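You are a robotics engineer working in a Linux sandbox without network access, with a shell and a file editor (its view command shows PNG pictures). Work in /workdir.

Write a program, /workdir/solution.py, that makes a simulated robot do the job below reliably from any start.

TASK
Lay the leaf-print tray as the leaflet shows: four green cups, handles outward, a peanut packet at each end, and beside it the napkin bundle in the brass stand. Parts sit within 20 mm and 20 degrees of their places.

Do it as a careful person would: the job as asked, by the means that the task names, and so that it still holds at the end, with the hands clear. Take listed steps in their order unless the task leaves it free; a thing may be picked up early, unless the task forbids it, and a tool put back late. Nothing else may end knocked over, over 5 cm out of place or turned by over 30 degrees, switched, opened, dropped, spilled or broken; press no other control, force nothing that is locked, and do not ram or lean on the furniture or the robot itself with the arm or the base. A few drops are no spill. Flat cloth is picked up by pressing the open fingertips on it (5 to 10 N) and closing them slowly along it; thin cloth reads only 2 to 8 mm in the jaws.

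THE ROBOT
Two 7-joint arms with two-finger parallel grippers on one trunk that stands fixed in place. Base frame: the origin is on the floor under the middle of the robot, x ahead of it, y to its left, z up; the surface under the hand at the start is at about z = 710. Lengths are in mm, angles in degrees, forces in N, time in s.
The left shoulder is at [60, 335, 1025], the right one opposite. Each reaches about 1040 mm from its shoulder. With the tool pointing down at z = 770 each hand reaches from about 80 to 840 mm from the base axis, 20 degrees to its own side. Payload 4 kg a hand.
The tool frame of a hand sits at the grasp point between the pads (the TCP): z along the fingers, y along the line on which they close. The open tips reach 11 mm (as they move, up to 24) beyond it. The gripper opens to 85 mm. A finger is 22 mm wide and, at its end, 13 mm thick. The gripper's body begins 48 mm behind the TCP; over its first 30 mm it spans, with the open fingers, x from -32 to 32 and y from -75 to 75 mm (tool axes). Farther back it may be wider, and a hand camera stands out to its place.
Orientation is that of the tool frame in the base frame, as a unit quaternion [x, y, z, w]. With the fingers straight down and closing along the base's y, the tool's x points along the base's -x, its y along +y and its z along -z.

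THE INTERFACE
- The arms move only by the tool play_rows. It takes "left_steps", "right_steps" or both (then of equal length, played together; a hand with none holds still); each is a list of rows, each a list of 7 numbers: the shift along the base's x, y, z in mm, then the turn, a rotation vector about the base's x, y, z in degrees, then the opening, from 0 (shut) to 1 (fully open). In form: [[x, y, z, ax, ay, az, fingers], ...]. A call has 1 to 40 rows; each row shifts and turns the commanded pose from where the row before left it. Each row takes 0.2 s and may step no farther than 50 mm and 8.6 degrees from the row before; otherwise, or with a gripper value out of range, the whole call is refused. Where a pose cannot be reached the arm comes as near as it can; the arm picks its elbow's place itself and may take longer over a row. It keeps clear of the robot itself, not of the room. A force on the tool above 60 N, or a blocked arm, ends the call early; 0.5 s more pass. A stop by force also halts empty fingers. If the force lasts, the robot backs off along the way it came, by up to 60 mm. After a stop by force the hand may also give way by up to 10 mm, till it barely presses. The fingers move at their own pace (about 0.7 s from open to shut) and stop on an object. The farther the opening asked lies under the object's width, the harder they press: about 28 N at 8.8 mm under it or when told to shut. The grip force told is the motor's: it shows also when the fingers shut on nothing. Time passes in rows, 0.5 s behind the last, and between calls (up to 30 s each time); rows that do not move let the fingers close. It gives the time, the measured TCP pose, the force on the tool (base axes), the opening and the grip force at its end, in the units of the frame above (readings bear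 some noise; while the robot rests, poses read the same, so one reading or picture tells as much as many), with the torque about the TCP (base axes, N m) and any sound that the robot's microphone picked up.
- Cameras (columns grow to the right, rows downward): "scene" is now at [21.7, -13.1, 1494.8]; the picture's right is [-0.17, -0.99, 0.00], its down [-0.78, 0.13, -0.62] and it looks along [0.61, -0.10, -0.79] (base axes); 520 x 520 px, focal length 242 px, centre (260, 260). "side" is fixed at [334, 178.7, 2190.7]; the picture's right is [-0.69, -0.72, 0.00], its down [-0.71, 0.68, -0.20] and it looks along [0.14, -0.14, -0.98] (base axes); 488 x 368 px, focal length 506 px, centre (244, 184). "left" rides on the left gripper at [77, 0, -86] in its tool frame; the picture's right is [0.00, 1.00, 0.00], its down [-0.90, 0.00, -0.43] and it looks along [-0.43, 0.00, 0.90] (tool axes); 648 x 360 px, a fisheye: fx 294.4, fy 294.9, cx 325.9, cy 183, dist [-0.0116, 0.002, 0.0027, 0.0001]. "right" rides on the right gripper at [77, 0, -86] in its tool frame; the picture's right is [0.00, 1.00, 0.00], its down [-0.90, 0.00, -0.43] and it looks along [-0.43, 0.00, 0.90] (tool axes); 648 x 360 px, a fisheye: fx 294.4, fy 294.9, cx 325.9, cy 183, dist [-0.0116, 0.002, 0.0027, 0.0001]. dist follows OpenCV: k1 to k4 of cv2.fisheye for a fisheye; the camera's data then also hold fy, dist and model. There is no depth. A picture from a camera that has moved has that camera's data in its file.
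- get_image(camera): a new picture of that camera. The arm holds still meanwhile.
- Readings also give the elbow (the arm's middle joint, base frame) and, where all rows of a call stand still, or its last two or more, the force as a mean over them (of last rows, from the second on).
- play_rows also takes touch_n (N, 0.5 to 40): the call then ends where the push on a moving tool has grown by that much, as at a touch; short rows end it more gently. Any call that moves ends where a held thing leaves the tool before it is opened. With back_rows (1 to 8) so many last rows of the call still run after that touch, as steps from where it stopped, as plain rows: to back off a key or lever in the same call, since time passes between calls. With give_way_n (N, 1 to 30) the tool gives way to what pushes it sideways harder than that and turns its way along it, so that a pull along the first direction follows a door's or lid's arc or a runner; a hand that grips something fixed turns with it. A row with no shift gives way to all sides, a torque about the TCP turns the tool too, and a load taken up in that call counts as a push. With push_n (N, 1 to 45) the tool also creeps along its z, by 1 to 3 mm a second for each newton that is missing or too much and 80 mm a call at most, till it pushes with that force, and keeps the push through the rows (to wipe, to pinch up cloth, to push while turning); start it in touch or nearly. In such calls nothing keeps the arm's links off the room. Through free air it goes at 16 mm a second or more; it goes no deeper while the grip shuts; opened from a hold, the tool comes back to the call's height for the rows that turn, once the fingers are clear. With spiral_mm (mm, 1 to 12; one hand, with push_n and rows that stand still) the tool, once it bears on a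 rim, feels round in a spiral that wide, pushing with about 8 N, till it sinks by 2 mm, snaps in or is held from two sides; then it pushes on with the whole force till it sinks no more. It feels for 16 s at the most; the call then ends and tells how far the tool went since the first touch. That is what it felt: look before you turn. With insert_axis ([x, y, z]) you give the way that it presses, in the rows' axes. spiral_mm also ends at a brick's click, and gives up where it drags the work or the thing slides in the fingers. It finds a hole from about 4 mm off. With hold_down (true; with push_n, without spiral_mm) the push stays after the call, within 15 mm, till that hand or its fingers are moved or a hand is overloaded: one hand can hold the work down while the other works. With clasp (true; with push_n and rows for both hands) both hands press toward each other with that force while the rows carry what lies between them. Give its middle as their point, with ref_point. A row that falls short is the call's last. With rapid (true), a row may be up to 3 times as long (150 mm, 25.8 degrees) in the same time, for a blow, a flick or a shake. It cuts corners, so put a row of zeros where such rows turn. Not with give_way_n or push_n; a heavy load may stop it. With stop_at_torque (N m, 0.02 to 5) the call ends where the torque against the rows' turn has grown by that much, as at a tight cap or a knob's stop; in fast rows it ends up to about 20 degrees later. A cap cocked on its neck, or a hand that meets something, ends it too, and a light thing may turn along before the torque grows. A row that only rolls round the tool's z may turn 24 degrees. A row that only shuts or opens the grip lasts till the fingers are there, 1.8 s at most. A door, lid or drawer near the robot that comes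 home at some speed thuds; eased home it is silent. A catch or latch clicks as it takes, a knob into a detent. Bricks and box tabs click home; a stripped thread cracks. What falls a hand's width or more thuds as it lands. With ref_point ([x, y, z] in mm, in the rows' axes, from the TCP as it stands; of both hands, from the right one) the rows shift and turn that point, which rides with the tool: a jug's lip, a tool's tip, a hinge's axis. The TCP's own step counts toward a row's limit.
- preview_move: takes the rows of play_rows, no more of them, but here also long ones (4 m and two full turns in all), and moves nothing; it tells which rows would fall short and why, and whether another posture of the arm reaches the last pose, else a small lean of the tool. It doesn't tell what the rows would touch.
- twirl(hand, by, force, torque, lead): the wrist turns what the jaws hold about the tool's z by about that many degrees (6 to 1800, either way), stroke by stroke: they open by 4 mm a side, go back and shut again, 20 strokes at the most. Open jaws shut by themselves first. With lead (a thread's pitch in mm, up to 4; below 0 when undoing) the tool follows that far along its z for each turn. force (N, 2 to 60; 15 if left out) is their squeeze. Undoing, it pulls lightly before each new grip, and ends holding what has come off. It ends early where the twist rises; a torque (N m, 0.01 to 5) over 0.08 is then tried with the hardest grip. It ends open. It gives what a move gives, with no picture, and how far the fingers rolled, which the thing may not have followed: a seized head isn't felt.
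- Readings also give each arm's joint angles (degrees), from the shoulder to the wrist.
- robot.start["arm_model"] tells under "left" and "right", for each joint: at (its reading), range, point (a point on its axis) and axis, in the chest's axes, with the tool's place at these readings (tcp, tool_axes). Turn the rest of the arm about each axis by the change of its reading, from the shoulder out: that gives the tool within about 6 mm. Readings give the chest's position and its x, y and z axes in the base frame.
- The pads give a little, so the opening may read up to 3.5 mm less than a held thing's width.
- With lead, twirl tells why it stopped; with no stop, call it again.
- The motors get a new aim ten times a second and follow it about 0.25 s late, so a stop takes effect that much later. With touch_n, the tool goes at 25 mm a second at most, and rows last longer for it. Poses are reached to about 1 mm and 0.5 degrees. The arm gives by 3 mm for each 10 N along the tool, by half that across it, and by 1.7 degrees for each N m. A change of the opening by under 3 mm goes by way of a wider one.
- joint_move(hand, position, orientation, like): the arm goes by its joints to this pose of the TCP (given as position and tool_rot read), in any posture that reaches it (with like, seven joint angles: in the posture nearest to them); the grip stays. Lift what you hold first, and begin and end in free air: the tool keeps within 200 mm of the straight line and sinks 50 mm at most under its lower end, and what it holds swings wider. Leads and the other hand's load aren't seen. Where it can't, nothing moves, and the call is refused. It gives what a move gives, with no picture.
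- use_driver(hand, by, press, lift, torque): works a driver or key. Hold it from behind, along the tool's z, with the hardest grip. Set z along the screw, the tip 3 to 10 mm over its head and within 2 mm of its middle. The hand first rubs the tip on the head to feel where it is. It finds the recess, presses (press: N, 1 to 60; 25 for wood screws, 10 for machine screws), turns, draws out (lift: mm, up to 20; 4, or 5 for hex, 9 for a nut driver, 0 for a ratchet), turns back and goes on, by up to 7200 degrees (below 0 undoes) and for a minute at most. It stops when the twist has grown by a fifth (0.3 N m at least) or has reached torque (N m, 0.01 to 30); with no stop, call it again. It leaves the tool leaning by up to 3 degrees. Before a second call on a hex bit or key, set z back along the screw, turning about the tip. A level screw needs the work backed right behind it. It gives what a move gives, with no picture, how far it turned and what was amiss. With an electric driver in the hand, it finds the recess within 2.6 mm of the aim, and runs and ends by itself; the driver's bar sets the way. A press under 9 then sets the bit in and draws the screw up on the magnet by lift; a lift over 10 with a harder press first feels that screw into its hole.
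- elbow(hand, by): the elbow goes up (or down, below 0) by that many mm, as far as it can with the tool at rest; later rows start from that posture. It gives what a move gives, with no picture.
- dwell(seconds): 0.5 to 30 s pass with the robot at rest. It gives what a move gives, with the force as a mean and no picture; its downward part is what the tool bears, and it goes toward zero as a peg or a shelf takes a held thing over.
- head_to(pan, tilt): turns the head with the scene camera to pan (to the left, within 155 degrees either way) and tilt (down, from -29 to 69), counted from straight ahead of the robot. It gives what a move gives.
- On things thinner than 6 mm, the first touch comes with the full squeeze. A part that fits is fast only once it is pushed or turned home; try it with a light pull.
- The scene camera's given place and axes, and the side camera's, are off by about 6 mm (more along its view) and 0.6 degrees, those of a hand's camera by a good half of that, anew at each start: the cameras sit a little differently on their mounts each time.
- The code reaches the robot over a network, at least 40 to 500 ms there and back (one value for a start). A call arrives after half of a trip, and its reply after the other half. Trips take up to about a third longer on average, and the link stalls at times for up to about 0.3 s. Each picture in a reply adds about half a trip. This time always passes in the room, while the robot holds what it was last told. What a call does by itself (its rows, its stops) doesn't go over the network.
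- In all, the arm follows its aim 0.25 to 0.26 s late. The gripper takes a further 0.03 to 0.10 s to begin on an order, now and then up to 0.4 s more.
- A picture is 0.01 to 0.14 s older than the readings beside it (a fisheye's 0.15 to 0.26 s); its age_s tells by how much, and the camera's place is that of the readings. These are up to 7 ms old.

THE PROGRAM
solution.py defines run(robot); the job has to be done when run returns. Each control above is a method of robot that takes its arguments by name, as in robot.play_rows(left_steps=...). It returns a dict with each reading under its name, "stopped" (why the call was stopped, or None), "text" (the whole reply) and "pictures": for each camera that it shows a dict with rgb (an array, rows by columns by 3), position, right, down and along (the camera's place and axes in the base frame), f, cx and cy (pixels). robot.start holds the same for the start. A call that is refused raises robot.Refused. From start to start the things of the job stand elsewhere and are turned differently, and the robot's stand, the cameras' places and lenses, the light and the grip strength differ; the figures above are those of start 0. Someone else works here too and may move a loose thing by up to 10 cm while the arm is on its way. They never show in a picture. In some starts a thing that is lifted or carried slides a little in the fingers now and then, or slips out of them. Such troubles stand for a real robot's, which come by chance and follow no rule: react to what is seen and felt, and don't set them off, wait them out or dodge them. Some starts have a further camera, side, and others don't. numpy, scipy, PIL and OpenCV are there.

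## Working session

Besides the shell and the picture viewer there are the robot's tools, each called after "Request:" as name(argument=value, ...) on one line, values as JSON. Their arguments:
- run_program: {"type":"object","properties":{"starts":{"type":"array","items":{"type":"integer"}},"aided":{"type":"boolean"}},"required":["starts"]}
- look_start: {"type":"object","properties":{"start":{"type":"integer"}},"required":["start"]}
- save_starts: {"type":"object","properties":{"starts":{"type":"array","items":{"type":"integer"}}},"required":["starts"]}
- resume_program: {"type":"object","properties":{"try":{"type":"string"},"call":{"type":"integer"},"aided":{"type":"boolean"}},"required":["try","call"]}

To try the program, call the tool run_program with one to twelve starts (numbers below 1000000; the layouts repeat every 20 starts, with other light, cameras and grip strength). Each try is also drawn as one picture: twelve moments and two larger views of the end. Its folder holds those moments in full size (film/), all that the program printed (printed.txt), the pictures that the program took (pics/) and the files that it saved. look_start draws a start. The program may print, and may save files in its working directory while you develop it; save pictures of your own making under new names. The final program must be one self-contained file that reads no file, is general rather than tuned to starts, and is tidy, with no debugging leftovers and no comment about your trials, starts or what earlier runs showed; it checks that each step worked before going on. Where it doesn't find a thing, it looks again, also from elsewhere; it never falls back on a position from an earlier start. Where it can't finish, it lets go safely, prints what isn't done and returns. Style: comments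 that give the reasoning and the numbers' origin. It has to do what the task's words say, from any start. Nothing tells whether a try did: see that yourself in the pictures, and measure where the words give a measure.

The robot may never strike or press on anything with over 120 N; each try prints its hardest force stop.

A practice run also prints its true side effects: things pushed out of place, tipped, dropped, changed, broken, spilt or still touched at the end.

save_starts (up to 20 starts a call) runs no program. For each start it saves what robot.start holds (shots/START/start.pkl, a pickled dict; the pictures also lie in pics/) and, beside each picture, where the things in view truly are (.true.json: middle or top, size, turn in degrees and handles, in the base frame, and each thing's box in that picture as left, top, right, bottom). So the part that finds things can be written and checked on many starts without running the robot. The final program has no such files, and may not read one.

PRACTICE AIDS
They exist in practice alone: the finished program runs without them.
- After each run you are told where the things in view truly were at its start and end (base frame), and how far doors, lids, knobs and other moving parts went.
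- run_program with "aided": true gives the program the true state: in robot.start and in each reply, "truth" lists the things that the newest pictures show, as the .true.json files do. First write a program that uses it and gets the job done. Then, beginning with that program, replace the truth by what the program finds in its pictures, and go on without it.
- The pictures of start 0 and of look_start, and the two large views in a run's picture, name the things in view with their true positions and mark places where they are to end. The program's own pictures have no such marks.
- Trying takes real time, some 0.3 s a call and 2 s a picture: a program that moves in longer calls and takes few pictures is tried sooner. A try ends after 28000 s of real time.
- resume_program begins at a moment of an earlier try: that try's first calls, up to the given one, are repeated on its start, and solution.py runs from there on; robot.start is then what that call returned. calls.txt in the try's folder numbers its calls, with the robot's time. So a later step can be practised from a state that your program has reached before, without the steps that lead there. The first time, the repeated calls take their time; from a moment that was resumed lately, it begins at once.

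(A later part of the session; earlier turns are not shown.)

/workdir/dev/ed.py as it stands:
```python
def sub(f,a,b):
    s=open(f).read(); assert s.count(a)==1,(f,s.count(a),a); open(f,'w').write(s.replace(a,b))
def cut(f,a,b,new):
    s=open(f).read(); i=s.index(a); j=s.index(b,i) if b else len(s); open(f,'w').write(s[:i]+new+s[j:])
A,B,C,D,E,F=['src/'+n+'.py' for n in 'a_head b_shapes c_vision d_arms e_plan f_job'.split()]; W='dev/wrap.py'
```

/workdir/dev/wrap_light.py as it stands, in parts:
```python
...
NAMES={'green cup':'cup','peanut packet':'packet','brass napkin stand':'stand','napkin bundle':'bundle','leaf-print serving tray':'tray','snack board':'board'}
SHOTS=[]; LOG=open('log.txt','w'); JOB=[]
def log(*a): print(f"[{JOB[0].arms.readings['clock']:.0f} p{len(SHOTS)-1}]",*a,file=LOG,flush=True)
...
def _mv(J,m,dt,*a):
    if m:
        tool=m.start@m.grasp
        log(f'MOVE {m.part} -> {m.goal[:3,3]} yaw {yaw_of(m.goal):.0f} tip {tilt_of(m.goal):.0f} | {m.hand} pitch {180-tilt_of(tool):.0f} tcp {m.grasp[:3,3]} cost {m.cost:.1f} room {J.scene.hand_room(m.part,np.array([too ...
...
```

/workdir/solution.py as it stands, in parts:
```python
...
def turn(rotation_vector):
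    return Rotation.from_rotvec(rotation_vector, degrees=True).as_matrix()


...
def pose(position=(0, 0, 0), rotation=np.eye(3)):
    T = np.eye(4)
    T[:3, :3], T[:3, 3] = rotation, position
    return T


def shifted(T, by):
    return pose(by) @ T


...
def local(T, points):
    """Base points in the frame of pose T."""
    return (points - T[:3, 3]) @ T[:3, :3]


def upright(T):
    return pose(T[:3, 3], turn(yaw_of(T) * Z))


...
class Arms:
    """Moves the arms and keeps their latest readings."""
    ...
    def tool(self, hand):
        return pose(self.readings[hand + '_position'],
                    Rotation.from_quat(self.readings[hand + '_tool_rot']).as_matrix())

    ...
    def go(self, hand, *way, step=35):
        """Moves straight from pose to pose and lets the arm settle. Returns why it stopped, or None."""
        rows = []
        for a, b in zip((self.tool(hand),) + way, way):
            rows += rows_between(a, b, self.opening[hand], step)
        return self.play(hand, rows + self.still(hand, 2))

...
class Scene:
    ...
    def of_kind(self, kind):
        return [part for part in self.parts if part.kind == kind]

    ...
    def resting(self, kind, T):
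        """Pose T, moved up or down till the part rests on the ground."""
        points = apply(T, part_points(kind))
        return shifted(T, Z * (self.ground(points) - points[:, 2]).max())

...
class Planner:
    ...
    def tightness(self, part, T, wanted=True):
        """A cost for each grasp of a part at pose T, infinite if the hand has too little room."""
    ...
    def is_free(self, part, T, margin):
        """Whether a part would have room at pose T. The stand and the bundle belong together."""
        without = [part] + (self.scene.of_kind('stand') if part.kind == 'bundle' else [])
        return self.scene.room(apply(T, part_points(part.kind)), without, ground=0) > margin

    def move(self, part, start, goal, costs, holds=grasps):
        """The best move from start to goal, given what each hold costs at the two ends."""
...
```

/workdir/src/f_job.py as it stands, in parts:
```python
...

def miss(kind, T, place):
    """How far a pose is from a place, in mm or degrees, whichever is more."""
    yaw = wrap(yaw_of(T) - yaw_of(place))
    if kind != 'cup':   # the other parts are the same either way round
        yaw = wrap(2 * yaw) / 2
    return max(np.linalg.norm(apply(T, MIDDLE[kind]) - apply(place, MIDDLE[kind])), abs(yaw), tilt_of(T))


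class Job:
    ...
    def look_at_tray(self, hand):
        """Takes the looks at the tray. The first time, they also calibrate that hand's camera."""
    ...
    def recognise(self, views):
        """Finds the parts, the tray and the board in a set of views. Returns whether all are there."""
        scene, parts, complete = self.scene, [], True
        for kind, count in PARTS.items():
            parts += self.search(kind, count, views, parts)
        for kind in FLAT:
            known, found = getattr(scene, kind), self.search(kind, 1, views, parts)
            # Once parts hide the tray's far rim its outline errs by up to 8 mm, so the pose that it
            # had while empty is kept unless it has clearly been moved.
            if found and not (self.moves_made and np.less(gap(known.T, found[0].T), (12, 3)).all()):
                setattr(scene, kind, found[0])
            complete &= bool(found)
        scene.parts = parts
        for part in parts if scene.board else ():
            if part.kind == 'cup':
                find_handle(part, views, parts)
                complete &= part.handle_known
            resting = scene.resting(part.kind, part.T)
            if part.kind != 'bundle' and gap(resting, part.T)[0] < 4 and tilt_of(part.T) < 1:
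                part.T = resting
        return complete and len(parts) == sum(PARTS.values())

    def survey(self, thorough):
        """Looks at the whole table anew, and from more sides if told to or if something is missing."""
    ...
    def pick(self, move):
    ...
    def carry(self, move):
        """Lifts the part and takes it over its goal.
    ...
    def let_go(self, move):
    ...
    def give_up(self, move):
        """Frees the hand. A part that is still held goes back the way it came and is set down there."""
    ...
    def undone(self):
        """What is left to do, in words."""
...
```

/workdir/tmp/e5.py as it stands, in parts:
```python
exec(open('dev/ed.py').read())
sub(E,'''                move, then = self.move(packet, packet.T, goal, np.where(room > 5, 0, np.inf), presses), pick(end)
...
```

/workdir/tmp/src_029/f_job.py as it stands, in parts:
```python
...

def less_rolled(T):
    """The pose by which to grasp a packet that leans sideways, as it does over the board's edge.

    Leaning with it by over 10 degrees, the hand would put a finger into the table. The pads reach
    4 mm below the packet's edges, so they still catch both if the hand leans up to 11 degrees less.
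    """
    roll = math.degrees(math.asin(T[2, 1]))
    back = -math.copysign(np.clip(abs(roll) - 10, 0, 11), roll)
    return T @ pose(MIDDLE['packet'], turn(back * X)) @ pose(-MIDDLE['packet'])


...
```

```bash
cd /workdir && cat src/c_vision.py
```

```text
# ----------------------------------------------------------------------------------------------
# Seeing
# ----------------------------------------------------------------------------------------------

SEEN = 0.37          # a thing's outline matches by 0.45 to 0.8 where it is, by under 0.3 elsewhere
STILL_SEEN = 0.22    # a weaker match will do for a thing that shows where it is known to be
SEARCHED = (420, 600)   # half the depth and width of the area in which things are sought
HANDLE_SEEN = 0.15   # a handle in view scores 0.2 to 0.7


def white_of(rgb):
    """The placemat's colour, as the reference for white: it is the largest pale area in view."""
    pixels = rgb.reshape(-1, 3)
    paleness = pixels.min(1)
    return np.median(pixels[paleness >= np.percentile(paleness, 96)], 0) + 1.0


def colour_maps(rgb):
    """How well each pixel fits each colour, 0 to 1.

    The limits lie between the colours as measured on the things, against the placemat's white.
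    As (log red/green, log blue/green): table (0.42, -0.66), board (0.31, -0.44), china and paper
    (0.1, -0.15), green glaze (-0.2, -0.5), packet (1.1, -0.3). Brass differs from wood in its hue
    (0 red, 1 yellow): wood stays under 0.55, and brass is over 0.6 unless it is very deep in colour.
    """
    smooth = cv2.GaussianBlur(rgb, (0, 0), 0.7) + 0.005
    (r, g, blue), log = np.moveaxis(smooth, 2, 0), np.log(smooth)
    a, b, light = log[..., 0] - log[..., 1], log[..., 2] - log[..., 1], log.max(2)
    red = ramp(a, 0.6, 0.8) * ramp(b, -0.75, -0.55) * ramp(light, -1.1, -0.8)
    hue, depth = (g - blue) / np.maximum(r - blue, 0.001), 1 - blue / r
    brass = (ramp(hue + 0.15 * ramp(depth, 0.75, 1), 0.54, 0.62) * ramp(hue, 1.05, 0.95)
             * ramp(depth, 0.25, 0.4))
    return {
        'white': ramp(b - a, -0.58, -0.42) * ramp(a, -0.2, -0.1) * ramp(light, -1.9, -1.5),
        'green': ramp(a + 0.4 * b, -0.04, -0.14) * ramp(a, 0.14, 0.04) * ramp(light, -2.5, -2.1),
        'glaze': ramp(a + 0.4 * b, -0.1, -0.25) * ramp(a, 0.02, -0.15) * ramp(log[..., 1], -1.5, -0.7),
        'red': red,
        'brass': brass,
        'wood': ramp(a, 0.1, 0.2) * ramp(light, -1.0, -0.5) * (1 - red) * (1 - brass),
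        'print': 1 - ramp(b, -0.16, -0.08) * ramp(light, -0.9, -0.6),
    }


class View:
    """A hand camera's picture, with its colours and its fisheye geometry."""

    def __init__(self, picture, white, mount_error, tool, opening):
        self.picture = picture
        self.centre = np.array([picture['cx'], picture['cy']])
        self.focal = np.array([picture['f'], picture['fy']])
        self.mount(mount_error)
        self.rgb = (picture['rgb'] / white).astype(np.float32)
        self.colours = colour_maps(self.rgb)
        # The lens shows nothing beyond 325 px from the centre, and the fingers hide their part.
        self.clear = np.zeros(self.rgb.shape[:2], np.uint8)
        cv2.circle(self.clear, tuple(self.centre.astype(int)), 312, 1, -1)
        self.clear[[0, 1, -2, -1]] = 0
        palm_and_links = [grid((-16, 16), (-30, 30), (-70, -48))] + [
            grid((-9, 9), (60 * side, 75 * side), (-93, -33)) for side in (1, -1)]
        for block in finger_blocks(opening) + palm_and_links:
            self.blot(self.clear, apply(tool, block), 5)

    def mount(self, error):
        """Places the camera, given its mount's error: shift and turn in its own axes."""
        axes = np.array([self.picture[k] for k in ('right', 'down', 'along')]).T
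        self.origin = self.picture['position'] + axes @ error[:3]
        self.axes = axes @ turn(error[3:])

    def distortion(self, angle):
        return np.polyval([*self.picture['dist'][::-1], 1], angle ** 2)

    def project(self, points):
        p = (points - self.origin) @ self.axes
        off = np.hypot(p[..., 0], p[..., 1]) + 1e-9
        angle = np.arctan2(off, p[..., 2])
        return self.centre + self.focal * p[..., :2] * (angle * self.distortion(angle) / off)[..., None]

    def rays(self, pixels):
        q = (pixels - self.centre) / self.focal
        off = angle = np.linalg.norm(q, axis=-1, keepdims=True) + 1e-9
        for _ in range(5):
            angle = off / self.distortion(angle)
        return np.concatenate([q / off * np.sin(angle), np.cos(angle)], -1) @ self.axes.T

    def blot(self, mask, points, margin):
        hull = cv2.convexHull(np.clip(self.project(points), -2000, 2000).round().astype(np.int32))
        cv2.fillConvexPoly(mask, hull, 0)
        cv2.polylines(mask, [hull], True, 0, 2 * margin)

    def clear_for(self, thing, others):
        """Where `thing` can show: the clear part of the picture less what stands before it."""
        mask = self.clear.copy()
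        distance = np.linalg.norm(thing.middle - self.origin)
        for other in others:
            nearer = np.linalg.norm(other.middle - self.origin) < distance
            itself = other.kind == thing.kind and np.linalg.norm(other.middle - thing.middle) < 25
            if not itself and other.kind not in FLAT and (nearer or thing.kind in FLAT):
                self.blot(mask, other.corners, 2)
            elif (thing.kind, other.kind) == ('bundle', 'stand') and other.distance(thing.middle) < 0:
                # In the stand, the bundle is behind the plate on the camera's side.
                self.blot(mask, apply(other.T, arch(math.copysign(12, local(other.T, self.origin)[1]))), 2)
        return mask


def sample(image, pixels):
    """The image's values at a two-dimensional array of pixel places; 0 outside it."""
    return cv2.remap(image, pixels.astype(np.float32), None, cv2.INTER_LINEAR)


def plan_points(centre, half, step, z):
    """A level grid of points about `centre`; its rows run along x, its columns along y."""
    x, y = (c + np.arange(-h, h + 1, step) for c, h in zip(centre, half))
    return np.stack(np.broadcast_arrays(x[:, None], y[None], z), -1).astype(float)


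def calibrate(views, tray):
    """The error of a camera's mount, from the tray's print seen with the hand turned differently.

    The pictures are laid onto the tray's floor, where corners of the print are easy to follow from
    one to the next. The mount is right when all rays to a corner meet in one point. Returns None
    if too few corners are found.
    """
    level = TABLE_Z + 1 + TRAY_FLOOR
    floor = plan_points(tray.T[:2, 3], (130, 210), 1, level)
    plans = []
    for view in views:
        grey = np.log(sample(view.rgb[..., 1], view.project(floor)) + 0.05)
        detail = cv2.GaussianBlur(grey, (0, 0), 1) - cv2.GaussianBlur(grey, (0, 0), 6)
        plans.append(np.clip(128 + 110 * detail, 0, 255).astype(np.uint8))
    corners = cv2.goodFeaturesToTrack(plans[0], 500, 0.03, 6)
    if corners is None:
        return None
    pixels, seen = [], []
    for view, plan in zip(views, plans):
        there, found, _ = cv2.calcOpticalFlowPyrLK(plans[0], plan, corners, None, maxLevel=2)
        back = cv2.calcOpticalFlowPyrLK(plan, plans[0], there, None, maxLevel=2)[0]
        pixels.append(view.project(floor[0, 0] + there[:, 0, 1:] * X + there[:, 0, :1] * Y))
        # A corner counts if following it back leads home, if it has moved no farther than the
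        # mount's error can explain (15 mm), and if it is clear of the fingers.
        seen.append((found[:, 0] > 0) & (np.linalg.norm(back - corners, axis=2)[:, 0] < 0.3)
                    & (np.linalg.norm(there - corners, axis=2)[:, 0] < 15)
                    & (sample(cv2.erode(view.clear, np.ones((15, 15))), pixels[-1][None])[0] > 0))
    keep = np.sum(seen, 0) >= 3
    if keep.sum() < 30:
        return None
    pixels, seen = np.array(pixels)[:, keep], np.array(seen)[:, keep]
    places = floor[0, 0] + corners[keep, 0, 1:] * X + corners[keep, 0, :1] * Y
    on_floor = off_tray(tray, places) < -30

    def misses(error):
        for view in views:
            view.mount(error)
        rays = np.array([view.rays(p) for view, p in zip(views, pixels)])
        across = (np.eye(3) - rays[..., None] * rays[..., None, :]) * seen[..., None, None]
        pulls = sum(m @ view.origin for m, view in zip(across, views))
        points = (np.linalg.pinv(across.sum(0)) @ pulls[..., None])[..., 0]
        miss = np.array([view.project(points) for view in views]) - pixels
        # Rays alone tell little about a shift along the view; the floor's known height does. The
        # last terms say that the error is about as small as stated: 3 mm and 0.3 degrees.
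        return np.r_[miss[seen].ravel(), 0.1 * (points[on_floor, 2] - level), error[:3] / 10, error[3:]]

    error = least_squares(misses, np.zeros(6), loss='cauchy', f_scale=0.3).x
    misses(error)
    return error


def outlines(thing, view):
    """Yields the outline of each patch as the camera sees it: colour, points, outward normals."""
    ahead = unit(unit(thing.corners - view.origin).sum(0))
    side = unit(np.cross(ahead, (0.6, 0.8, 0)))
    axes = np.array([side, np.cross(ahead, side), ahead]).T
    distance = np.linalg.norm(thing.middle - view.origin)

    def flat(points):
        p = (points - view.origin) @ axes
        return (p[:, :2] / np.maximum(p[:, 2:], 1) * distance).astype(np.float32)

    shown = []
    for colour, corners, normal in LOOKS[thing.kind]:
        corners = apply(thing.T, corners)
        if normal is None or thing.T[:3, :3] @ normal @ unit(view.origin - corners.mean(0)) > 0.12:
            hull = corners[cv2.convexHull(flat(corners), returnPoints=False)[:, 0]]
            # Each edge spans a plane with the camera; the patch lies on one side of all of them.
            normals = unit(np.cross(hull - view.origin, np.roll(hull, -1, 0) - hull))
            normals *= np.sign(normals @ (view.origin - hull.mean(0)))[:, None]
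            shown.append((colour, hull, normals))
    for i, (colour, hull, normals) in enumerate(shown):
        edges = np.roll(hull, -1, 0) - hull
        lengths = np.linalg.norm(np.roll(flat(hull), -1, 0) - flat(hull), axis=1) + 1e-6
        ends = np.cumsum(lengths)
        at = np.linspace(0, ends[-1], int(np.clip(ends[-1] / 3, 12, 200)), endpoint=False)
        edge = np.searchsorted(ends, at)
        points = hull[edge] + edges[edge] * (1 - (ends[edge] - at) / lengths[edge])[:, None]
        free = np.ones(len(points), bool)
        for j, (other_colour, _, planes) in enumerate(shown):
            if j > i or (j < i and other_colour == colour):
                free &= ((points - view.origin) @ planes.T).max(1) > 1
        if free.any():
            yield colour, points[free], normals[edge][free]


def edges_near(view, mask, colour, points, normals, reach):
    """Colour edges on short lines across an outline: their offsets in px and their strengths.

    An edge counts if the patch's colour lies inside it, and more so if it does not lie outside.
    """
    start = view.project(points)
    per_mm = view.project(points + normals) - start
    scale = np.linalg.norm(per_mm, axis=1)
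    steps = np.arange(-reach - 2, reach + 3)
    line = start[:, None] + (per_mm / scale[:, None])[:, None] * steps[:, None]
    rgb, fits, clear = (sample(image, line) for image in (view.rgb, view.colours[colour], mask))
    change = np.linalg.norm(rgb[:, 2:] - rgb[:, :-2], axis=2)
    before, here, after = change[:, :-2], change[:, 1:-1], change[:, 2:]
    offsets = steps[2:-2] + np.clip((after - before) / (2 * (2 * here - before - after) + 1e-6), -1, 1)
    contrast = np.tanh(here / (0.25 * np.linalg.norm(rgb[:, 2:-2], axis=2) + 0.03))
    strengths = (contrast * (here >= before) * (here > after) * clear[:, 2:-2]
                 * fits[:, :-4] * (1 - 0.75 * fits[:, 4:]))
    return offsets, strengths, scale, clear[:, reach + 2] > 0


def match(thing, view, mask):
    """The share of the outline that can show in this view, and the share of that which does."""
    found, shows = [np.zeros(0)], [np.zeros(0, bool)]
    for colour, points, normals in outlines(thing, view):
        offsets, strengths, scale, clear = edges_near(view, mask, colour, points, normals, 6)
        slack = 1 + scale[:, None]   # a pixel for the picture and a millimetre for the model
        found.append((strengths * np.exp(-0.5 * (offsets / slack) ** 2)).max(1))
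        shows.append(clear)
    found, shows = np.concatenate(found), np.concatenate(shows)
    return shows.sum() / max(len(shows), 1), found[shows].sum() / max(shows.sum(), 1)


def fit(thing, views, others, doubt, search=8, axes=np.eye(3)):
    """Moves a thing's model until its outlines lie on the colour edges of the views.

    `doubt` says how far the first guess may be off: along and about the given axes. The edges are
    sought within `search` mm at first and then ever nearer, so that the pose is found from afar
    but ends up resting on the right edges alone. Returns a new Thing, with its match as quality.
    """
    in_sight = [view for view in views if sample(view.clear, view.project(thing.corners)[None]).any()]
    views = in_sight or views[:1]
    masks = [view.clear_for(thing, others) for view in views]
    now = Thing(thing.kind, thing.T)
    axes = np.kron(np.eye(2), axes)
    stiffness = axes @ np.diag(6 / np.square(doubt)) @ axes.T   # 6: neighbouring edge points err together
    for width in np.geomspace(search, 1.0, 8):
        middle = now.middle
        normal_matrix = stiffness.copy()
        pull = stiffness @ np.r_[thing.middle - middle, turn_between(now.T, thing.T)]
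        for view, mask in zip(views, masks):
            pixels = max(width * view.focal[0] / np.linalg.norm(middle - view.origin), 1.2)
            for colour, points, normals in outlines(now, view):
                offsets, strengths, scale, _ = edges_near(view, mask, colour, points, normals,
                                                          int(2.5 * pixels) + 1)
                odds = strengths ** 2 * np.exp(-0.5 * (offsets / pixels) ** 2)
                total = odds.sum(1)
                miss = (odds * offsets).sum(1) / (total + 1e-9) / scale
                weight = total / (total + 0.15) * np.minimum(scale, 1.5) ** 2 / width
                rates = np.c_[normals, np.radians(np.cross(points - middle, normals))]
                normal_matrix += rates.T @ (rates * weight[:, None])
                pull += rates.T @ (miss * weight)
        step = np.linalg.solve(normal_matrix, pull)
        now.T = pose(middle + step[:3], turn(step[3:])) @ shifted(now.T, -middle)
    shares, matches = np.array([match(now, view, mask) for view, mask in zip(views, masks)]).T
    # Too little in view is no evidence: it takes a third of an outline at least.
    now.quality = shares @ matches / max(shares.sum(), 0.35)
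    return now


def handle_scores(cup, views, others, angles):
    """The evidence that a bar of green glaze stands out from a cup, for each of several turns of it."""
    turns = cup.T[:3, :3] @ turn(angles[:, None] * Z)
    points = cup.T[:3, 3] + HANDLE[1:-1] @ turns.transpose(0, 2, 1)
    along = unit(HANDLE[2:] - HANDLE[:-2]) @ turns.transpose(0, 2, 1)
    score, shown = np.zeros(len(angles)), np.zeros(len(angles))
    for view in views:
        sight = unit(view.origin - points)
        way = local(cup.T, points + sight * np.arange(4, 90, 4)[:, None, None, None])
        hidden = ((np.hypot(way[..., 0], way[..., 1]) < 30) & (way[..., 2] < 64)).any(0)
        across, sideways = np.cross(along, sight), turns[:, None, :, 1]
        across = unit(across + 0.3 * sideways * np.sign((across * sideways).sum(2, keepdims=True)))
        pixels = view.project(points)
        glaze = sample(view.colours['glaze'], pixels)
        # A tube's width to either side there should be no glaze. The handle's top tells most; its
        # foot is in the cup's shadow.
        flanks = [sample(view.colours['glaze'], view.project(points + side * across)) for side in (-6, 6)]
        weight = ~hidden * sample(view.clear_for(cup, others), pixels) * (np.arange(7, 0, -1) / 4)
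        weight *= np.linalg.norm(view.project(points + across) - pixels, axis=2)   # near views tell more
        bar = glaze - 0.5 * np.maximum(*flanks) - 0.3 * np.minimum(*flanks)
        score += (weight * (bar - 0.3 * (1 - sample(view.colours['green'], pixels)))).mean(1)
        shown += weight.mean(1)
    return score / (shown + 0.5)


def find_handle(cup, views, others):
    """Turns a cup about its axis to where its handle shows. A known one stays unless it is seen elsewhere."""
    angles = np.arange(-180, 180, 3.0)
    score = handle_scores(cup, views, others, angles)
    score = (np.roll(score, 1) + 2 * score + np.roll(score, -1)) / 4
    best = np.argmax(score + 0.25 * cup.handle_known * np.exp(-(angles / 25) ** 2))
    if score[best] > HANDLE_SEEN or not cup.handle_known:
        cup.T = cup.T @ pose(rotation=turn(angles[best] * Z))
        cup.handle_known = score[best] > HANDLE_SEEN


def refine(guess, views, others, may_lean=False):
    """Fits a rough guess. A thing is taken to stand level unless it fits better leaning.

    Stray edges can fake a lean, so it has to fit clearly better unless a lean is to be expected.
    """
    level = (10, 10, 3, 0.01, 0.01, 10)   # the doubt of a guess: a few stencil cells, and no lean
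    if guess.kind in FLAT:
        return fit(fit(guess, views, others, (30, 30, 1, 0.01, 0.01, 8), 20), views, others, level)
    thing = guess
    for _ in range(2):
        thing = fit(thing, views, others, (10, 10, 5, 12, 12, 15))
        if thing.quality < SEEN / 2:
            return thing
    # A free fit may stray onto the edges of the tray's print, so the guess has a second chance.
    standing = max((fit(Thing(guess.kind, upright(T)), views, others, level, 5) for T in (thing.T, guess.T)),
                   key=lambda fitted: fitted.quality)
    leans = tilt_of(thing.T) > 5 and standing.quality < (1 if may_lean else 0.85) * thing.quality
    return thing if leans else standing


def plan_of(views, colours, points):
    """Each of some colours as the views show it on a level grid of points."""
    pixels = [view.project(points) for view in views]
    clear = [sample(view.clear, p) for view, p in zip(views, pixels)]
    return {colour: sum(sample(view.colours[colour], p) * c for view, p, c in zip(views, pixels, clear))
            / np.maximum(sum(clear), 1).astype(np.float32) for colour in colours}


def peaks(score, least, apart):
    """The cells in which a score is highest, best first and so many cells apart."""
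    score = score.copy()
    while score.max() > least:
        i, j = np.unravel_index(score.argmax(), score.shape)
        yield i, j
        cv2.circle(score, (int(j), int(i)), apart, 0, -1)


def guesses(kind, views, centre, raised=0):
    """Likely poses of an upright thing, on the board's level or `raised` above it, best first.

    The pictures are laid onto the level of the thing's top and searched with a stencil of it.
    """
    step = 8 if kind in FLAT else 3
    corners, middle = CORNERS[kind], MIDDLE[kind]
    foot = TABLE_Z + raised + (0 if kind in FLAT else BOARD_TOP - 2)
    height = middle[2] if kind == 'stand' else corners[:, 2].max()   # the stand has no top to speak of
    points = plan_points(centre, SEARCHED, step, foot + height)
    patches = [(colour, c - middle) for colour, c, normal in LOOKS[kind] if normal is None or normal[2] > 0]
    plans = plan_of(views, [colour for colour, _ in patches], points)
    half = int(np.linalg.norm((corners - middle)[:, :2], axis=1).max() / step) + 4
    yaws = [0] if kind == 'cup' else range(-90, 90, 5) if kind in FLAT else range(-180, 180, 12)
    scores = []
    for yaw in yaws:
        labels = np.zeros((2 * half + 1, 2 * half + 1), np.uint8)
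        for colour, c in patches:
            cells = (c @ turn(yaw * Z).T)[:, 1::-1] / step + half
            cv2.fillConvexPoly(labels, cv2.convexHull(cells.round().astype(np.int32)),
                               1 + list(plans).index(colour))
        score = 0
        for label in np.unique(labels)[1:]:
            inside = labels == label
            outside = (cv2.dilate(inside.astype(np.uint8), np.ones((7, 7))) > 0) & ~inside
            stencil = inside / inside.sum() - 0.7 * outside / outside.sum()
            score = score + cv2.filter2D(list(plans.values())[label - 1], -1, stencil)
        if kind == 'cup':   # its green wall shows beside its white mouth
            score *= ramp(cv2.filter2D(plans['green'], -1, outside / outside.sum()), -0.02, 0.08)
        scores.append(score)
    for cell in peaks(np.max(scores, 0), 0.12, 30 // step):
        spin = turn(yaws[np.argmax([score[cell] for score in scores])] * Z)
        yield Thing(kind, pose((*(points[cell] - spin @ middle)[:2], foot), spin))


def lying_cups(views, centre, known):
    """Likely poses of cups that lie on their side, where glaze shows that belongs to no known thing.

    From above such a cup is a green square, so every direction is tried on the outlines.
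    """
    points = plan_points(centre, SEARCHED, 3, TABLE_Z + 34)   # the height of a lying cup's axis
    glaze = cv2.blur(plan_of(views, ['glaze'], points)['glaze'], (15, 15))
    for thing in known:
        glaze[thing.distance(points) < 18] = 0
    for cell in peaks(glaze, 0.3, 20):
        poses = [pose(points[cell], turn(yaw * Z) @ turn(90 * X)) @ pose(-MIDDLE['cup'])
                 for yaw in range(0, 360, 30)]
        fits = [fit(Thing('cup', T), views, known, (10, 10, 5, 12, 12, 15), 12) for T in poses]
        yield max(fits, key=lambda cup: cup.quality)
```

```bash
cd /workdir && cp -r src tmp/src_030 && python3 - <<'E'
exec(open('dev/ed.py').read())
old=open('tmp/src_029/f_job.py').read()
i=old.index('def less_rolled'); j=old.index('def miss')
sub(F,'def miss(kind',old[i:j]+'def miss(kind')
sub(F,"""                part.T = resting
""","""                part.T = resting
            elif part.kind == 'packet':
                part.T = less_rolled(part.T)
""")
E
sed -n 45,65p src/f_job.py
cat > dev/x7.py <<'E'

# ---- experiment: lays the tray, then drops packets in awkward places on it
MAXBAD,MAXCLOCK=14,3200
_lay=Job.lay_tray; _play=Arms.play
def play(A,h,rows,**o):
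    r=_play(A,h,rows,**o)
    if 'push_n' in o: log('   pushed',A.tool(h)[:3,3],np.array(A.readings[h+'_force']),r)
    return r
Arms.play=play
def truth(name): 
    c=[t for s in SHOTS[-6:] for t in (s['truth'] or []) if NAMES.get(t['name'])==name and 'centre' in t]
    return sorted({(*np.round(t['centre']).astype(int).tolist(),round(t.get('yaw',0)),t.get('tilt')) for t in c},key=str)
def lay(J):
    _lay(J); sc=J.scene; print('first',J.undone(),truth('tray'))
    rng=np.random.default_rng(int(time.time()*1000)%2**31); u=rng.uniform
    def case(k,s):
        T=upright(sc.tray.T); flip=rng.choice([0,180]); pm=rng.choice([-1,1])
        if k=='rimend': return T@pose((u(-15,15),s*(112+u(20,45)),0),turn((flip+u(-15,15))*Z))
        if k=='corner': return T@pose((-u(25,55),s*(112+u(5,25)),0),turn((flip+u(-35,35))*Z))
        if k=='turned': return T@pose((u(-20,20),s*(112+u(15,30)),0),turn((flip+pm*u(30,60))*Z))
        if k=='over': return T@pose((u(-40,10),s*(172+u(-8,15)),0),turn((flip+u(-15,15))*Z))
        if k=='nearside': return T@pose((-u(60,110),s*u(100,125),0),turn((flip+u(-30,30))*Z))
        if k=='bycups': return T@pose((u(-30,20),s*u(97,100),0),turn((flip+u(-3,3))*Z))
    kinds=list(rng.permutation(['rimend','corner','turned','over','nearside','bycups']))
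    for rnd in range(3):
        for c in sc.of_kind('packet'):
            if J.undone(): break
        for c in sc.of_kind('packet'):
            k=kinds.pop(); m=None; s=np.sign(local(sc.tray.T,c.T[:3,3])[1])
            for _ in range(25):
                T0=sc.resting('packet',case(k,s))
                if not J.planner.is_free(c,T0,0): continue
                for lift in (0,6,12,20,30):
                    T=shifted(T0,lift*Z); m=J.planner.move(c,c.T,T,J.planner.tightness(c,c.T)+J.planner.tightness(c,T))
                    if m: break
                if m: break
            log('CASE',k,bool(m))
            if not m: continue
            _mv(J,m,0)
            try:
                if m.hand not in J.mount_error: J.look_at_tray(m.hand)
                J.pick(m); J.carry(m); J.arms.go(m.hand,m.goal@m.grasp,step=8); J.let_go(m)
            except Setback as e: print('sabotage',e); J.give_up(m)
        log('SABOTAGE DONE'); J.moves_made=['x']; J.stubborn=set(); J.planner.failed=[]; n=len(BAD)
        _lay(J); print(rnd,J.undone(),len(J.moves_made)-1,'moves',len(BAD)-n,'setbacks',truth('tray')); log('ROUND END',J.undone(),truth('tray'),truth('packet'))
        if J.undone(): break
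Job.lay_tray=lay
E
cat src/*.py dev/wrap_light.py dev/x7.py > solution.py && python3 -c "import solution" && rm -f log.txt
```

```text
def updated(known, seen):
    """The pose to go on with. Pictures err by up to 2.5 mm; the hand sets parts down more exactly."""
    return known if max(gap(known, seen)) < 3 else seen


def less_rolled(T):
    """The pose by which to grasp a packet that leans sideways, as it does over the board's edge.

    Leaning with it by over 10 degrees, the hand would put a finger into the table. The pads reach
    4 mm below the packet's edges, so they still catch both if the hand leans up to 11 degrees less.
    """
    roll = math.degrees(math.asin(T[2, 1]))
    back = -math.copysign(np.clip(abs(roll) - 10, 0, 11), roll)
    return T @ pose(MIDDLE['packet'], turn(back * X)) @ pose(-MIDDLE['packet'])


def miss(kind, T, place):
    """How far a pose is from a place, in mm or degrees, whichever is more."""
    yaw = wrap(yaw_of(T) - yaw_of(place))
    if kind != 'cup':   # the other parts are the same either way round
```

Request:
run_program(starts=[11,14,3,9,18,0], aided=true)

```text
start 11: the program ran to its end; ended at 1610 s after 759 calls; force stops 0; side effects: none; picture: runs/031_start11/film.png
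truly, at the start (base frame, mm): green cup middle [563.0, -202.0, 750.0], turned -68.0 degrees; green cup middle [536.0, -395.0, 748.0], turned 15.0 degrees; green cup middle [374.0, -206.0, 749.0], turned 38.0 degrees; green cup middle [356.0, -362.0, 744.0], turned 170.0 degrees; peanut packet middle [486.0, 137.0, 728.0], turned -109.0 degrees; peanut packet middle [475.0, 23.0, 728.0], turned -92.0 degrees; brass napkin stand middle [475.0, -47.0, 752.0], turned 0.0 degrees; napkin bundle middle [475.0, -105.0, 770.0], turned 0.0 degrees; snack board middle [475.0, -120.0, 727.0], turned -90.0 degrees; leaflet middle [814.0, 227.0, 830.0], turned -89.0 degrees; teaspoon middle [700.0, -525.0, 717.0], turned 5.0 degrees; teaspoon middle [705.0, -575.0, 717.0], turned -4.0 degrees; placemat middle [757.0, -175.0, 710.0]; leaf-print serving tray middle [762.0, -172.0, 719.0], turned -89.0 degrees
truly, at the end (base frame, mm): green cup middle [527.0, 12.0, 750.0], turned 0.0 degrees; green cup middle [823.0, -127.0, 746.0], turned 6.0 degrees; green cup middle [719.0, -135.0, 746.0], turned -178.0 degrees; green cup middle [726.0, -213.0, 746.0], turned -178.0 degrees; peanut packet middle [785.0, -301.0, 724.0], turned -86.0 degrees; peanut packet middle [737.0, -54.0, 726.0], turned -105.0 degrees; brass napkin stand middle [782.0, -427.0, 744.0], turned 3.0 degrees; napkin bundle middle [783.0, -426.0, 766.0], turned 3.0 degrees; snack board middle [475.0, -120.0, 727.0], turned -90.0 degrees; paper napkin middle [677.0, 611.0, 742.0]; paper napkin middle [682.0, 602.0, 743.0]; paper napkin middle [681.0, 614.0, 743.0]; zip bag middle [690.0, 613.0, 739.0]; snack packet middle [712.0, 527.0, 743.0], turned 89.0 degrees; napkin holder middle [672.0, 654.0,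 727.0], turned 39.0 degrees; snack packet middle [712.0, 526.0, 724.0], turned 90.0 degrees
first [] [(764, -171, 720, -89, 0)]
Looking again: the cup is not where it was
Looking again: no hold of the packet
Looking again: no hold of the packet
Looking again: the tray is not where it was
Looking again: the tray is not where it was
Looking again: the tray is not where it was
Looking again: the tray is not where it was
Looking again: the tray is not where it was
Looking again: the tray is not where it was
Looking again: the tray is not where it was
Looking again: the tray is not where it was
Looking again: the tray is not where it was
Looking again: the tray is not where it was
Looking again: the tray is not where it was
dev stop
clock 1609.2 pics 178

start 14: the program ran to its end; ended at 1541 s after 694 calls; force stops 0; side effects: none; picture: runs/031_start14/film.png
truly, at the start (base frame, mm): green cup middle [680.0, -129.0, 748.0], turned 135.0 degrees; green cup middle [668.0, -333.0, 750.0], turned -46.0 degrees; green cup middle [508.0, -131.0, 750.0], turned -132.0 degrees; green cup middle [487.0, -289.0, 750.0], turned -93.0 degrees; peanut packet middle [662.0, 211.0, 723.0], turned -80.0 degrees; peanut packet middle [645.0, 83.0, 728.0], turned -93.0 degrees; brass napkin stand middle [575.0, 3.0, 752.0], turned 0.0 degrees; napkin bundle middle [575.0, -55.0, 770.0], turned 0.0 degrees; snack board middle [575.0, -70.0, 727.0], turned -90.0 degrees
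truly, at the end (base frame, mm): green cup middle [822.0, -82.0, 746.0], turned -179.0 degrees; green cup middle [920.0, -70.0, 746.0], turned 1.0 degrees; green cup middle [824.0, -160.0, 746.0], turned -179.0 degrees; green cup middle [921.0, -147.0, 746.0], turned 1.0 degrees; peanut packet middle [866.0, 7.0, 724.0], turned -89.0 degrees; peanut packet middle [878.0, -230.0, 724.0], turned -86.0 degrees; brass napkin stand middle [875.0, -373.0, 744.0], turned 1.0 degrees; napkin bundle middle [875.0, -372.0, 766.0], turned 1.0 degrees
first [] [(866, -122, 720, -88, 0)]
Looking again: the cup is not where it was
0 [] 11 moves 1 setbacks [(869, -112, 720, -89, 0)]
1 [] 3 moves 0 setbacks [(869, -112, 720, -89, 0)]
sabotage the hand met something on its way to the packet
2 [] 0 moves 0 setbacks [(870, -112, 720, -89, 0)]
The tray is laid.
clock 1541.2 pics 158

start 3: the program ran to its end; ended at 1104 s after 506 calls; force stops 0; side effects: none; picture: runs/031_start3/film.png
truly, at the start (base frame, mm): green cup middle [626.0, -181.0, 750.0], turned 33.0 degrees; green cup middle [573.0, -406.0, 744.0], turned -119.0 degrees; green cup middle [458.0, -222.0, 750.0], turned 178.0 degrees; green cup middle [453.0, -355.0, 750.0], turned -138.0 degrees; peanut packet middle [525.0, 107.0, 728.0], turned -87.0 degrees; peanut packet middle [525.0, 23.0, 728.0], turned -92.0 degrees; brass napkin stand middle [525.0, -47.0, 752.0], turned 0.0 degrees; napkin bundle middle [525.0, -105.0, 770.0], turned 0.0 degrees; snack board middle [525.0, -120.0, 727.0], turned -90.0 degrees; teaspoon middle [750.0, -525.0, 717.0], turned 5.0 degrees; placemat middle [807.0, -175.0, 710.0]; leaf-print serving tray middle [812.0, -172.0, 719.0], turned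 -89.0 degrees; teaspoon middle [755.0, -575.0, 717.0], turned -4.0 degrees
truly, at the end (base frame, mm): green cup middle [867.0, -208.0, 746.0], turned 2.0 degrees; green cup middle [864.0, -131.0, 746.0], turned 3.0 degrees; green cup middle [761.0, -134.0, 746.0], turned -179.0 degrees; green cup middle [763.0, -210.0, 746.0], turned 178.0 degrees; peanut packet middle [819.0, -285.0, 724.0], turned -90.0 degrees; peanut packet middle [767.0, -57.0, 726.0], turned -69.0 degrees; brass napkin stand middle [828.0, -442.0, 744.0], turned 2.0 degrees; napkin bundle middle [829.0, -442.0, 766.0], turned 2.0 degrees
first [] [(815, -171, 720, -89, 0)]
0 [] 1 moves 0 setbacks [(815, -170, 719, -89, 0)]
Looking again: no hold of the packet
1 ['1 of 2 packet(s) not in place'] 4 moves 1 setbacks [(815, -171, 719, -88, 0)]
Not done: 1 of 2 packet(s) not in place
clock 1103.8 pics 122

start 9: the program ran to its end; ended at 1896 s after 950 calls; force stops 0; side effects: none; picture: runs/031_start9/film.png
truly, at the start (base frame, mm): green cup middle [481.0, -142.0, 750.0], turned 125.0 degrees; green cup middle [450.0, -296.0, 746.0], turned -12.0 degrees; green cup middle [337.0, -92.0, 750.0], turned 31.0 degrees; green cup middle [352.0, -255.0, 750.0], turned 102.0 degrees; peanut packet middle [507.0, 246.0, 728.0], turned -58.0 degrees; peanut packet middle [411.0, 132.0, 728.0], turned -93.0 degrees; brass napkin stand middle [410.0, 62.0, 752.0], turned -1.0 degrees; napkin bundle middle [408.0, 4.0, 770.0], turned -1.0 degrees; snack board middle [408.0, -11.0, 727.0], turned -91.0 degrees; placemat middle [708.0, -74.0, 710.0]; leaf-print serving tray middle [712.0, -72.0, 720.0], turned -88.0 degrees; teaspoon middle [650.0, -425.0, 717.0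], turned 5.0 degrees; leaflet middle [780.0, 322.0, 830.0], turned -90.0 degrees; teaspoon middle [655.0, -475.0, 717.0], turned -4.0 degrees
truly, at the end (base frame, mm): green cup middle [772.0, -42.0, 746.0], turned 2.0 degrees; green cup middle [671.0, -129.0, 746.0], turned -170.0 degrees; green cup middle [668.0, -48.0, 746.0], turned -179.0 degrees; green cup middle [775.0, -119.0, 746.0], turned -1.0 degrees; peanut packet middle [717.0, 38.0, 726.0], turned -138.0 degrees; peanut packet middle [732.0, -210.0, 724.0], turned -87.0 degrees; brass napkin stand middle [734.0, -333.0, 744.0], turned 3.0 degrees; napkin bundle middle [734.0, -333.0, 766.0], turned 3.0 degrees; snack board middle [408.0, -11.0, 727.0], turned -91.0 degrees; snack packet middle [661.0, 627.0, 743.0], turned 89.0 degrees; paper napkin middle [632.0, 702.0, 743.0]; paper napkin middle [631.0, 714.0, 743.0]; snack packet middle [661.0, 626.0, 724.0], turned 90.0 degrees; zip bag middle [640.0, 713.0, 739.0]; napkin holder middle [621.0, 754.0, 727.0], turned 39.0 degrees
Looking again: no hold of the cup
Looking again: no hold of the packet
first [] [(714, -72, 720, -88, 0)]
Looking again: the hand met something on its way to the packet
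Looking again: no hold of the packet
Looking again: no hold of the bundle
Looking again: no hold of the stand
0 [] 11 moves 4 setbacks [(721, -85, 720, -88, 0)]
Looking again: the cup is not where it was
Looking again: no hold of the packet
Looking again: the tray is not where it was
Looking again: the tray is not where it was
Looking again: the tray is not where it was
Looking again: the tray is not where it was
Looking again: the tray is not where it was
Looking again: no hold of the packet
dev stop
clock 1896.2 pics 216

start 18: the program ran to its end; ended at 1281 s after 566 calls; force stops 0; side effects: none; picture: runs/031_start18/film.png
truly, at the start (base frame, mm): green cup middle [558.0, -123.0, 750.0], turned 95.0 degrees; green cup middle [597.0, -259.0, 745.0], turned -66.0 degrees; green cup middle [386.0, -88.0, 750.0], turned -128.0 degrees; green cup middle [450.0, -288.0, 750.0], turned -101.0 degrees; peanut packet middle [475.0, 207.0, 728.0], turned -87.0 degrees; peanut packet middle [475.0, 123.0, 728.0], turned -92.0 degrees; brass napkin stand middle [475.0, 53.0, 752.0], turned 0.0 degrees; napkin bundle middle [475.0, -5.0, 770.0], turned 0.0 degrees; snack board middle [475.0, -20.0, 727.0], turned -90.0 degrees; leaflet middle [839.0, 327.0, 830.0], turned -91.0 degrees
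truly, at the end (base frame, mm): green cup middle [822.0, -109.0, 746.0], turned 3.0 degrees; green cup middle [819.0, -31.0, 746.0], turned 1.0 degrees; green cup middle [716.0, -35.0, 746.0], turned 179.0 degrees; green cup middle [716.0, -113.0, 746.0], turned 179.0 degrees; peanut packet middle [746.0, -274.0, 721.0], turned -92.0 degrees; peanut packet middle [771.0, 44.0, 724.0], turned -89.0 degrees; brass napkin stand middle [767.0, -337.0, 744.0], turned 1.0 degrees; napkin bundle middle [767.0, -335.0, 766.0], turned 1.0 degrees; snack packet middle [712.0, 627.0, 743.0], turned 89.0 degrees; paper napkin middle [682.0, 702.0, 743.0]
first [] [(766, -71, 719, -88, 0)]
Looking again: no hold of the packet
0 [] 3 moves 1 setbacks [(769, -75, 720, -88, 0)]
1 [] 1 moves 0 setbacks [(769, -75, 719, -88, 0)]
2 ['1 of 2 packet(s) not in place'] 1 moves 0 setbacks [(770, -73, 719, -88, 0)]
Not done: 1 of 2 packet(s) not in place
clock 1281.3 pics 134

start 0: the program ran to its end; ended at 784 s after 344 calls; force stops 0; side effects: none; picture: runs/031_start0/film.png
truly, at the start (base frame, mm): green cup middle [574.0, -223.0, 750.0], turned 170.0 degrees; green cup middle [522.0, -379.0, 750.0], turned 36.0 degrees; green cup middle [406.0, -209.0, 750.0], turned -31.0 degrees; green cup middle [402.0, -393.0, 749.0], turned 31.0 degrees; peanut packet middle [451.0, 132.0, 728.0], turned 147.0 degrees; peanut packet middle [475.0, 23.0, 728.0], turned -92.0 degrees; brass napkin stand middle [475.0, -47.0, 752.0], turned 0.0 degrees; napkin bundle middle [475.0, -105.0, 770.0], turned 0.0 degrees; teaspoon middle [700.0, -525.0, 717.0], turned 5.0 degrees; snack board middle [475.0, -120.0, 727.0], turned -90.0 degrees; leaflet middle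 [856.0, 228.0, 830.0], turned -92.0 degrees; teaspoon middle [705.0, -575.0, 717.0], turned -4.0 degrees
truly, at the end (base frame, mm): green cup middle [711.0, -132.0, 746.0], turned 178.0 degrees; green cup middle [814.0, -130.0, 746.0], turned 4.0 degrees; green cup middle [713.0, -211.0, 746.0], turned -175.0 degrees; green cup middle [818.0, -208.0, 746.0], turned 2.0 degrees; peanut packet middle [762.0, -55.0, 724.0], turned -89.0 degrees; peanut packet middle [748.0, -373.0, 722.0], turned -91.0 degrees; brass napkin stand middle [768.0, -435.0, 744.0], turned 1.0 degrees; napkin bundle middle [768.0, -434.0, 766.0], turned 1.0 degrees; paper napkin middle [677.0, 611.0, 742.0]; paper napkin middle [682.0, 602.0, 743.0]; paper napkin middle [681.0, 614.0, 743.0]; zip bag middle [690.0, 613.0, 739.0]; snack packet middle [711.0, 527.0, 743.0], turned 89.0 degrees; napkin holder middle [671.0, 654.0, 727.0], turned 39.0 degrees; snack packet middle [711.0, 526.0, 724.0], turned 90.0 degrees
first [] [(763, -172, 720, -88, 0)]
0 ['1 of 2 packet(s) not in place'] 0 moves 0 setbacks [(763, -172, 720, -88, 0)]
Not done: 1 of 2 packet(s) not in place
clock 784.3 pics 84
```

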